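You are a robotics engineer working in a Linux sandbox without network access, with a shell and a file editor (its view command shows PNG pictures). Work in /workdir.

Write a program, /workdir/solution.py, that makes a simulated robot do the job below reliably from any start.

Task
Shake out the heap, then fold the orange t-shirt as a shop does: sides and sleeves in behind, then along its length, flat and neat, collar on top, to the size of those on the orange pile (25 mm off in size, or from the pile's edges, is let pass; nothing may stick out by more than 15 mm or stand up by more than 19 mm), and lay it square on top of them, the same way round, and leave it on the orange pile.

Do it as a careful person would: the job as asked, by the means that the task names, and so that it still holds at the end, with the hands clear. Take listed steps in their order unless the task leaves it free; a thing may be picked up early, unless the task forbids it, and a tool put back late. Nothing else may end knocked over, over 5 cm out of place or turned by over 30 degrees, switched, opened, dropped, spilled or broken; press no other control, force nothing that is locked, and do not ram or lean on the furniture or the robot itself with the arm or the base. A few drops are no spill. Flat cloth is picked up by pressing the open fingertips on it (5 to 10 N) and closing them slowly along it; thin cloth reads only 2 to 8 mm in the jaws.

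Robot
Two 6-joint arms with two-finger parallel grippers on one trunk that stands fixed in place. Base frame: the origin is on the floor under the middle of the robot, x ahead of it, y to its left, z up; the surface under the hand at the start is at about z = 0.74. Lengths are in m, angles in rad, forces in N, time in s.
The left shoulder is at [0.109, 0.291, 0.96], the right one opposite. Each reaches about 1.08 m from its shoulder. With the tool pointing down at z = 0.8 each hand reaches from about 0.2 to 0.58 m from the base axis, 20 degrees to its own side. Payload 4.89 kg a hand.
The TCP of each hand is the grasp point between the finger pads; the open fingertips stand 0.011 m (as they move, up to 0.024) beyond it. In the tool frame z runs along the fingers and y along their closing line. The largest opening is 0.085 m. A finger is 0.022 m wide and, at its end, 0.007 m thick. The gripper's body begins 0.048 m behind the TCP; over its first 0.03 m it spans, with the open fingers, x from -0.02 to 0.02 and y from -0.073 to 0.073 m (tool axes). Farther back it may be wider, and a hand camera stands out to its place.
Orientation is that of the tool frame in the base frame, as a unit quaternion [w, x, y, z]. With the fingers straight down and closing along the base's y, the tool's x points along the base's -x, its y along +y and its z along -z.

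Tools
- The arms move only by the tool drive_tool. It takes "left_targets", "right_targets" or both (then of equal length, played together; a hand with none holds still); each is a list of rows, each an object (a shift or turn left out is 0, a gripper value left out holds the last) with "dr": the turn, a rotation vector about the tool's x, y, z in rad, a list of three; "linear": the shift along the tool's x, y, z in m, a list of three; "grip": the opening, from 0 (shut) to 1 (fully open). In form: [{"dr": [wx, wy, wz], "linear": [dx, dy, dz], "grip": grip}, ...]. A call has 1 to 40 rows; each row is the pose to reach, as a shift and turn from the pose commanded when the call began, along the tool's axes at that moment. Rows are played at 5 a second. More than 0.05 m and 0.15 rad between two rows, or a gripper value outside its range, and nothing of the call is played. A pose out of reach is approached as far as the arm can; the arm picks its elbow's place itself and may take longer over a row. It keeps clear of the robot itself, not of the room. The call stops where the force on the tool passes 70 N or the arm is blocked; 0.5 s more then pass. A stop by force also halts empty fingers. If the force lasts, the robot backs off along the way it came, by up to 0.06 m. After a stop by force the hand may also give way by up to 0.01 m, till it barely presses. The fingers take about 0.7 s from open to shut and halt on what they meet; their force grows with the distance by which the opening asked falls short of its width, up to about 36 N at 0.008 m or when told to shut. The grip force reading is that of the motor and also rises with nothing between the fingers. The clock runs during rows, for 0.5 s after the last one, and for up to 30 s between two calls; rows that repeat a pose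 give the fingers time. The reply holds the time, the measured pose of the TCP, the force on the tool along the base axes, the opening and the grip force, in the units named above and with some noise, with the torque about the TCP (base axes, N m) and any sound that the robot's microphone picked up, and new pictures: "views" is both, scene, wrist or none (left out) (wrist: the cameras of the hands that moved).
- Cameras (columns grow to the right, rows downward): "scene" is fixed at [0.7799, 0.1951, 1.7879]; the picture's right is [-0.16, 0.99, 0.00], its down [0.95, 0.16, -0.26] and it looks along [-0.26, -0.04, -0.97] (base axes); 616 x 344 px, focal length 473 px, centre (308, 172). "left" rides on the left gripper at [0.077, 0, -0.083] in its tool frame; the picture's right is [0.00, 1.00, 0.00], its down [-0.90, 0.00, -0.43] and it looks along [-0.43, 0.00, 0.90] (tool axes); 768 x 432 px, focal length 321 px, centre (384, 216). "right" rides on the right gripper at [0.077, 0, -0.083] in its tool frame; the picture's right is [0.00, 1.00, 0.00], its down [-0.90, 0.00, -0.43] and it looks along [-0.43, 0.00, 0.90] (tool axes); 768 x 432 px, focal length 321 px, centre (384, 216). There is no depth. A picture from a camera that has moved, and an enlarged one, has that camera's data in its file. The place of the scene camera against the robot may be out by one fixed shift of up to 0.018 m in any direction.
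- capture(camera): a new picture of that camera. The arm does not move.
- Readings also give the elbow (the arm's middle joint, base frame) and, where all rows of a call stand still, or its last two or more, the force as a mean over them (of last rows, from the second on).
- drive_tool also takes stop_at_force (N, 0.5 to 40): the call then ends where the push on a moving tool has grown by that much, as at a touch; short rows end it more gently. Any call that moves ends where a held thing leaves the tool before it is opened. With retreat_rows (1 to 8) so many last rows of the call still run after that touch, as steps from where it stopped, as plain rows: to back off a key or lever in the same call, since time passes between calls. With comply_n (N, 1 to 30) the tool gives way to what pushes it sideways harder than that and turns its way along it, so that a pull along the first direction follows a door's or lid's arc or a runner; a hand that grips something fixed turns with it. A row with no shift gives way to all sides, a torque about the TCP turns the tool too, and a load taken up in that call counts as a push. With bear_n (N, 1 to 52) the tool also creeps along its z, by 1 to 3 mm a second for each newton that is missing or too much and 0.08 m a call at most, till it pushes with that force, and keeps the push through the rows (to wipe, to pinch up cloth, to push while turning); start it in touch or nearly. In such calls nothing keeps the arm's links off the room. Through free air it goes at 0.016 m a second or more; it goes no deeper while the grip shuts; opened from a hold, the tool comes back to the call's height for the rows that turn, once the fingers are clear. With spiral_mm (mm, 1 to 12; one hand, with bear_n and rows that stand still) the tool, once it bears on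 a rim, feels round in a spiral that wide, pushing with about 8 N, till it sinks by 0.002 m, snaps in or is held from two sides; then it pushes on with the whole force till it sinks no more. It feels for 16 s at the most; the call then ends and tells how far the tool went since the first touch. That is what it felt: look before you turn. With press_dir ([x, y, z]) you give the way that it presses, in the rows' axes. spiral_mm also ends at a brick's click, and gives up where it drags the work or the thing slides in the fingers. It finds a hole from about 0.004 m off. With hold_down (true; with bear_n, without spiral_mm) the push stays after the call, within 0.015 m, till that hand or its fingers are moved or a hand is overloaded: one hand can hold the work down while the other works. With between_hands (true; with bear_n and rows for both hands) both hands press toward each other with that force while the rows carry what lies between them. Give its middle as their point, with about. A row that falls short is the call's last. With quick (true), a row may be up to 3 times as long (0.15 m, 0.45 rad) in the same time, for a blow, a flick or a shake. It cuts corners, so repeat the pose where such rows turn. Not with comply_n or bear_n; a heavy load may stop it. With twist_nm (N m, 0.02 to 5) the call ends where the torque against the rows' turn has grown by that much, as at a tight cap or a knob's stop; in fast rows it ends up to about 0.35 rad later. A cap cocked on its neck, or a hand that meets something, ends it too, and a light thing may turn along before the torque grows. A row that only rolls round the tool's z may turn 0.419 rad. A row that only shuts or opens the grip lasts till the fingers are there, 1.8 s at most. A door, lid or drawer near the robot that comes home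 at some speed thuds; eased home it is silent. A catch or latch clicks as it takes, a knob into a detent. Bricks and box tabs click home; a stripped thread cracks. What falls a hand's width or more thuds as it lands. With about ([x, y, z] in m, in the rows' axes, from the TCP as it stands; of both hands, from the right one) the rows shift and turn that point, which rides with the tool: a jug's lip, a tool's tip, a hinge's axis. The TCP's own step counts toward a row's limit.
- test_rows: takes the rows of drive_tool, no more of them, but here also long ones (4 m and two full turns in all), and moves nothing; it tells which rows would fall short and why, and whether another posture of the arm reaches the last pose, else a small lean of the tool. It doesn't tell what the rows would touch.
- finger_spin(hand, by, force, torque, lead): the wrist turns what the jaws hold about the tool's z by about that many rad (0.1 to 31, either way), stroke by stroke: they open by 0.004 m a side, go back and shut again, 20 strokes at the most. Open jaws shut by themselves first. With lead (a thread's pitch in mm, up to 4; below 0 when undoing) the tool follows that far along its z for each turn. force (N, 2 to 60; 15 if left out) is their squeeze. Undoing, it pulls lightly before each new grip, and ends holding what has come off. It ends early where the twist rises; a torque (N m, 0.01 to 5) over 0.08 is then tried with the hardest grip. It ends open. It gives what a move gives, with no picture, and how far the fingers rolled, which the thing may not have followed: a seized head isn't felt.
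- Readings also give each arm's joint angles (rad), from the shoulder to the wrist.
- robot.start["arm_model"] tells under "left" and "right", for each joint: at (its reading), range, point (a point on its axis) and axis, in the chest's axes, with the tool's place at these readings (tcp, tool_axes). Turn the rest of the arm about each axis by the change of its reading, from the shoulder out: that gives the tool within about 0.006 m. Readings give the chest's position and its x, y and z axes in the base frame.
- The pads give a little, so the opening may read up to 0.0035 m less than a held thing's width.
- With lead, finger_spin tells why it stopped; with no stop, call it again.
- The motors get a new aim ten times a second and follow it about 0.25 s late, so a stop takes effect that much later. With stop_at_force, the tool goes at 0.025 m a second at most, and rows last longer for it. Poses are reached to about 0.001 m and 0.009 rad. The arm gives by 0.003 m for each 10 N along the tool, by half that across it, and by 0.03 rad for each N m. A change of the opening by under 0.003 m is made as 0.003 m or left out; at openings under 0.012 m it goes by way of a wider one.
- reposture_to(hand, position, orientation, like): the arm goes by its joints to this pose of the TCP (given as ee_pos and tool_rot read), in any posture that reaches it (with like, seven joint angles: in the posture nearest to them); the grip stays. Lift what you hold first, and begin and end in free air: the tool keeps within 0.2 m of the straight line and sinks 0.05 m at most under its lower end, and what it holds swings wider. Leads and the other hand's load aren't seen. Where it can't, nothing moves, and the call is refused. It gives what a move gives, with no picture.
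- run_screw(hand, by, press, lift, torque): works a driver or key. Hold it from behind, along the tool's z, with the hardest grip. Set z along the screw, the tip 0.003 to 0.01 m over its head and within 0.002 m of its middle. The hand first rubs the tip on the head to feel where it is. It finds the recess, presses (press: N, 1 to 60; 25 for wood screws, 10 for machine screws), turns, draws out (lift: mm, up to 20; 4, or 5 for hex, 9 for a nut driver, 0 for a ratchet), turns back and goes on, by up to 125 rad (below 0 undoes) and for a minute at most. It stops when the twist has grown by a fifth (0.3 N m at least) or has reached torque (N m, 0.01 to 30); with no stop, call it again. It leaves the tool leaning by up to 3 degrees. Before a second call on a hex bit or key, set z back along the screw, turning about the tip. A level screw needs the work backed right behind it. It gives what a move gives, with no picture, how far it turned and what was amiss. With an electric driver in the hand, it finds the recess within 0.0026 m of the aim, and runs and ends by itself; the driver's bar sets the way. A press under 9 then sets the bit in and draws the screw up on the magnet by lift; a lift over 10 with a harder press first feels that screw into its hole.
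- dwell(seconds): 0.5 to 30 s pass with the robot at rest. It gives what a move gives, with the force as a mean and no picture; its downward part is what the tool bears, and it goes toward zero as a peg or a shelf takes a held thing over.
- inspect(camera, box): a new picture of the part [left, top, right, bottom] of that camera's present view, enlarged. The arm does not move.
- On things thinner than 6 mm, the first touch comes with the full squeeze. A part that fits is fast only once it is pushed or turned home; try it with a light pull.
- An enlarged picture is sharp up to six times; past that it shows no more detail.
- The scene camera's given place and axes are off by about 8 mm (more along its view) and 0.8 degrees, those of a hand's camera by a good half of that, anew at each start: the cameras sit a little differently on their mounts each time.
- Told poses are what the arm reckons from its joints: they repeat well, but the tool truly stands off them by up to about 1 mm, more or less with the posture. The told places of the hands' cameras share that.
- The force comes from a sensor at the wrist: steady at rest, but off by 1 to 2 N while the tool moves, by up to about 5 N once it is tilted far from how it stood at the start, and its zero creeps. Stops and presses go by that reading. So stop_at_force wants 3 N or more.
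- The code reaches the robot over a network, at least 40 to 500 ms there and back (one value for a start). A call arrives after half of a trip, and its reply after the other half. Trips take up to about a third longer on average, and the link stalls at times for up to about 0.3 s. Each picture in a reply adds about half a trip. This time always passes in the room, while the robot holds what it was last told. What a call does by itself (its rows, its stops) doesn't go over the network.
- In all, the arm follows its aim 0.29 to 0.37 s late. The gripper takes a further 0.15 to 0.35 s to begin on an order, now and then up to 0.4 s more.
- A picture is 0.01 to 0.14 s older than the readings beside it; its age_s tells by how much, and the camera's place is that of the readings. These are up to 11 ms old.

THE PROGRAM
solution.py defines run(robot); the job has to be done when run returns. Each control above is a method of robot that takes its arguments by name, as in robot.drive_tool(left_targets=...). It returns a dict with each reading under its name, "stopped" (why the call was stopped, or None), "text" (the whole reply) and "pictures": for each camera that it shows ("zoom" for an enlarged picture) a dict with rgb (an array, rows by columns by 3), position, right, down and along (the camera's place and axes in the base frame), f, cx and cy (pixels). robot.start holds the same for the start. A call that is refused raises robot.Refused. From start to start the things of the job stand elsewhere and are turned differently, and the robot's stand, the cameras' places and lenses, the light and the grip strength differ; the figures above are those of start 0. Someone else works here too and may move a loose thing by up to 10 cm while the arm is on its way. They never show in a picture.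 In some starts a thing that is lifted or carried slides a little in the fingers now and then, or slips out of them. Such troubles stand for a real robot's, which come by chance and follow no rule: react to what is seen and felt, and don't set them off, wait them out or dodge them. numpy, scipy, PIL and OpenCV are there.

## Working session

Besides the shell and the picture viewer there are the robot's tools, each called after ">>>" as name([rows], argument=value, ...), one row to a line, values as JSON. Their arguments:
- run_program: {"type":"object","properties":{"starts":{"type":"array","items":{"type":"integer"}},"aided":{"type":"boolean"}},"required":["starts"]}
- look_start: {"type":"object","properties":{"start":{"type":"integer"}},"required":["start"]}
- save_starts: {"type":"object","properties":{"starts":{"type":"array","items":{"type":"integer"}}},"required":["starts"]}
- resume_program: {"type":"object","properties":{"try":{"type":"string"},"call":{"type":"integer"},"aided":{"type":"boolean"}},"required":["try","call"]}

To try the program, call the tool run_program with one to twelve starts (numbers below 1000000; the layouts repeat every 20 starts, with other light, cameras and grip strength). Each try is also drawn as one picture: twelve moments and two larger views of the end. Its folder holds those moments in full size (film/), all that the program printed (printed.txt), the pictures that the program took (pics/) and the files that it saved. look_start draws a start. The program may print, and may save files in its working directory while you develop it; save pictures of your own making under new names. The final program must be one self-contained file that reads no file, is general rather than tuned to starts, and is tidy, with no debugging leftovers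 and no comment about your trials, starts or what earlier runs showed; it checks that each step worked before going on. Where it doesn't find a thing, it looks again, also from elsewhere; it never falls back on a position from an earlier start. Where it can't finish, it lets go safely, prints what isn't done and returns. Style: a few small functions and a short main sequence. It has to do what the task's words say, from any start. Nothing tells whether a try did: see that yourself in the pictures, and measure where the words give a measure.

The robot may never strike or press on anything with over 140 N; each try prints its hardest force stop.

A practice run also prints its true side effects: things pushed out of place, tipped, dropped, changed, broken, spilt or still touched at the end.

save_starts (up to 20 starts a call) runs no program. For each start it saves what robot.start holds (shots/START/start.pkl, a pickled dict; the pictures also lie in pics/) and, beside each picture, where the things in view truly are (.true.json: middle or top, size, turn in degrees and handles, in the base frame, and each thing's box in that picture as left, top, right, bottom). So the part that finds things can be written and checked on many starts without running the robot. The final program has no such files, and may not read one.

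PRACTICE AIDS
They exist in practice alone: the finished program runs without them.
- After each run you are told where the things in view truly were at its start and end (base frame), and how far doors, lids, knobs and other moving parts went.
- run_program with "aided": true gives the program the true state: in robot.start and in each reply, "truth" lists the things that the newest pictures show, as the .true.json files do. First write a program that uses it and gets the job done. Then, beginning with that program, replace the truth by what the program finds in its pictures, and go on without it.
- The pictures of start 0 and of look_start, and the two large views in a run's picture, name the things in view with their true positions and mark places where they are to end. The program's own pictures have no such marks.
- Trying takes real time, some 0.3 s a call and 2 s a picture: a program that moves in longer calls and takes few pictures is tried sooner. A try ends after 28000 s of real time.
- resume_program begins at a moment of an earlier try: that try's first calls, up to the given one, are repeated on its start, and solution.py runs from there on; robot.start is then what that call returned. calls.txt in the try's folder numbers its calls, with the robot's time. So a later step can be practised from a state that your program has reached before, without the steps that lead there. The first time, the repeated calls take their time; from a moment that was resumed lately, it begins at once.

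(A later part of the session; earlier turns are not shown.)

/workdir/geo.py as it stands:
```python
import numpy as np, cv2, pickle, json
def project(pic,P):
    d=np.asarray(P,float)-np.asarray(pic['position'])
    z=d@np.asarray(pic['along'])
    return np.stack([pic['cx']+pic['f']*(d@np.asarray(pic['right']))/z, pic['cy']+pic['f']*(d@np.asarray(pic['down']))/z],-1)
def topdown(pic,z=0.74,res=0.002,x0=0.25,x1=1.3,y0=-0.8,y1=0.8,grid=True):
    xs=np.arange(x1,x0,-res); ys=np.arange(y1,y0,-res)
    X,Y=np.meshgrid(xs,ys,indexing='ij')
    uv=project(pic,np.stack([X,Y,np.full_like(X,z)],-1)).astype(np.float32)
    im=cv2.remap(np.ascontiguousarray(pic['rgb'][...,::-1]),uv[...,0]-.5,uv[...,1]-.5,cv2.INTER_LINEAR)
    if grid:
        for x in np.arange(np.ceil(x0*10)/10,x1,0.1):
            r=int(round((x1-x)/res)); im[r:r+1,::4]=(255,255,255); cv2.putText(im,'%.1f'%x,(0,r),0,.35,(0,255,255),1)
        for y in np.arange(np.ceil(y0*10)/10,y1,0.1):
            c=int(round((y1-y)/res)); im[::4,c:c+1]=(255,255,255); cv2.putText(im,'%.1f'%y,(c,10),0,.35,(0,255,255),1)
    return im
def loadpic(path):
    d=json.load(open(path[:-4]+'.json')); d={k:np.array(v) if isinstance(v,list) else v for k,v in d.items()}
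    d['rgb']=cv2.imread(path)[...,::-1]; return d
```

```bash
cd /workdir; python tags.py 008 35 4 pinched:3:left:0.5 pinched:4:left:0.5 pinched:5:left:0.5 pinched:6:left:0.5 laid:-1:left page_up:0:scene page_down:0:scene looked:-1:scene; cp v/a.png v/b.png;  python tags.py 008 24 4 pinched:5:left:0.5 pinched:6:left:0.5 pinched:7:left:0.5 pinched:8:left:0.5; python -c "
import cv2,numpy as np
cv2.imwrite('v/a.png',np.vstack([cv2.imread('v/b.png'),cv2.imread('v/a.png')]))"; grep -v '^      own' runs/008_start35/log.txt | grep -A11 -m1 'fold line' | cut -c1-150
```

```text
# fold line -0.142 -0.092 [-0.142  0.068] [-0.092  0.595] {'right': array([ 0.609, -0.514]), 'left': array([0.629, 0.015])}
[1266 t=92.8] l [0.628, 0.015, 0.845] F[0.2, 0.1, 1.2] g42.5/0 r [0.609, -0.513, 0.845] F[-0.5, -0.3, 0.4] g43.1/0   
[1271 t=94.0] l [0.63, 0.015, 0.773] F[0.5, -0.7, 0.8] g42.5/0 r [0.608, -0.514, 0.773] F[-0.2, -0.2, 0.6] g43.1/0   
[1331 t=97.9] l [0.649, 0.014, 0.766] F[-0.8, 0.6, 6.5] g0.0/2 r [0.629, -0.515, 0.767] F[-0.8, 0.3, 9.5] g4.8/7   
[1361 t=99.7] l [0.649, 0.014, 0.778] F[-0.3, 0.1, 0.3] g0.0/0 r [0.628, -0.514, 0.778] F[0.1, 0.2, 0.2] g4.4/5  PIC 
# pinched
[1377 t=101.0] l [0.63, 0.016, 0.844] F[0.2, -0.2, 0.7] g56.1/0 r [0.628, -0.514, 0.778] F[-0.4, -0.2, 0.5] g4.4/5   
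[1394 t=102.2] l [0.629, 0.015, 0.774] F[0.2, -0.1, 0.9] g56.1/0 r [0.628, -0.515, 0.778] F[-0.2, -0.3, 0.3] g4.4/6   
[1442 t=105.3] l [0.654, 0.013, 0.766] F[-1.2, -1.2, 6.4] g3.5/27 r [0.628, -0.515, 0.778] F[-0.4, -0.4, 0.4] g4.4/6   
[1471 t=107.1] l [0.655, 0.014, 0.778] F[0.3, -1.0, 0.3] g3.5/27 r [0.628, -0.514, 0.778] F[-0.6, -0.3, 0.3] g4.4/5  PIC 
# pinched
[1508 t=109.6] l [0.643, 0.028, 1.304] F[1.4, -0.5, -0.1] g3.5/27 r [0.642, -0.506, 1.305] F[-0.1, 0.2, -0.5] g4.4/5  PIC 
```

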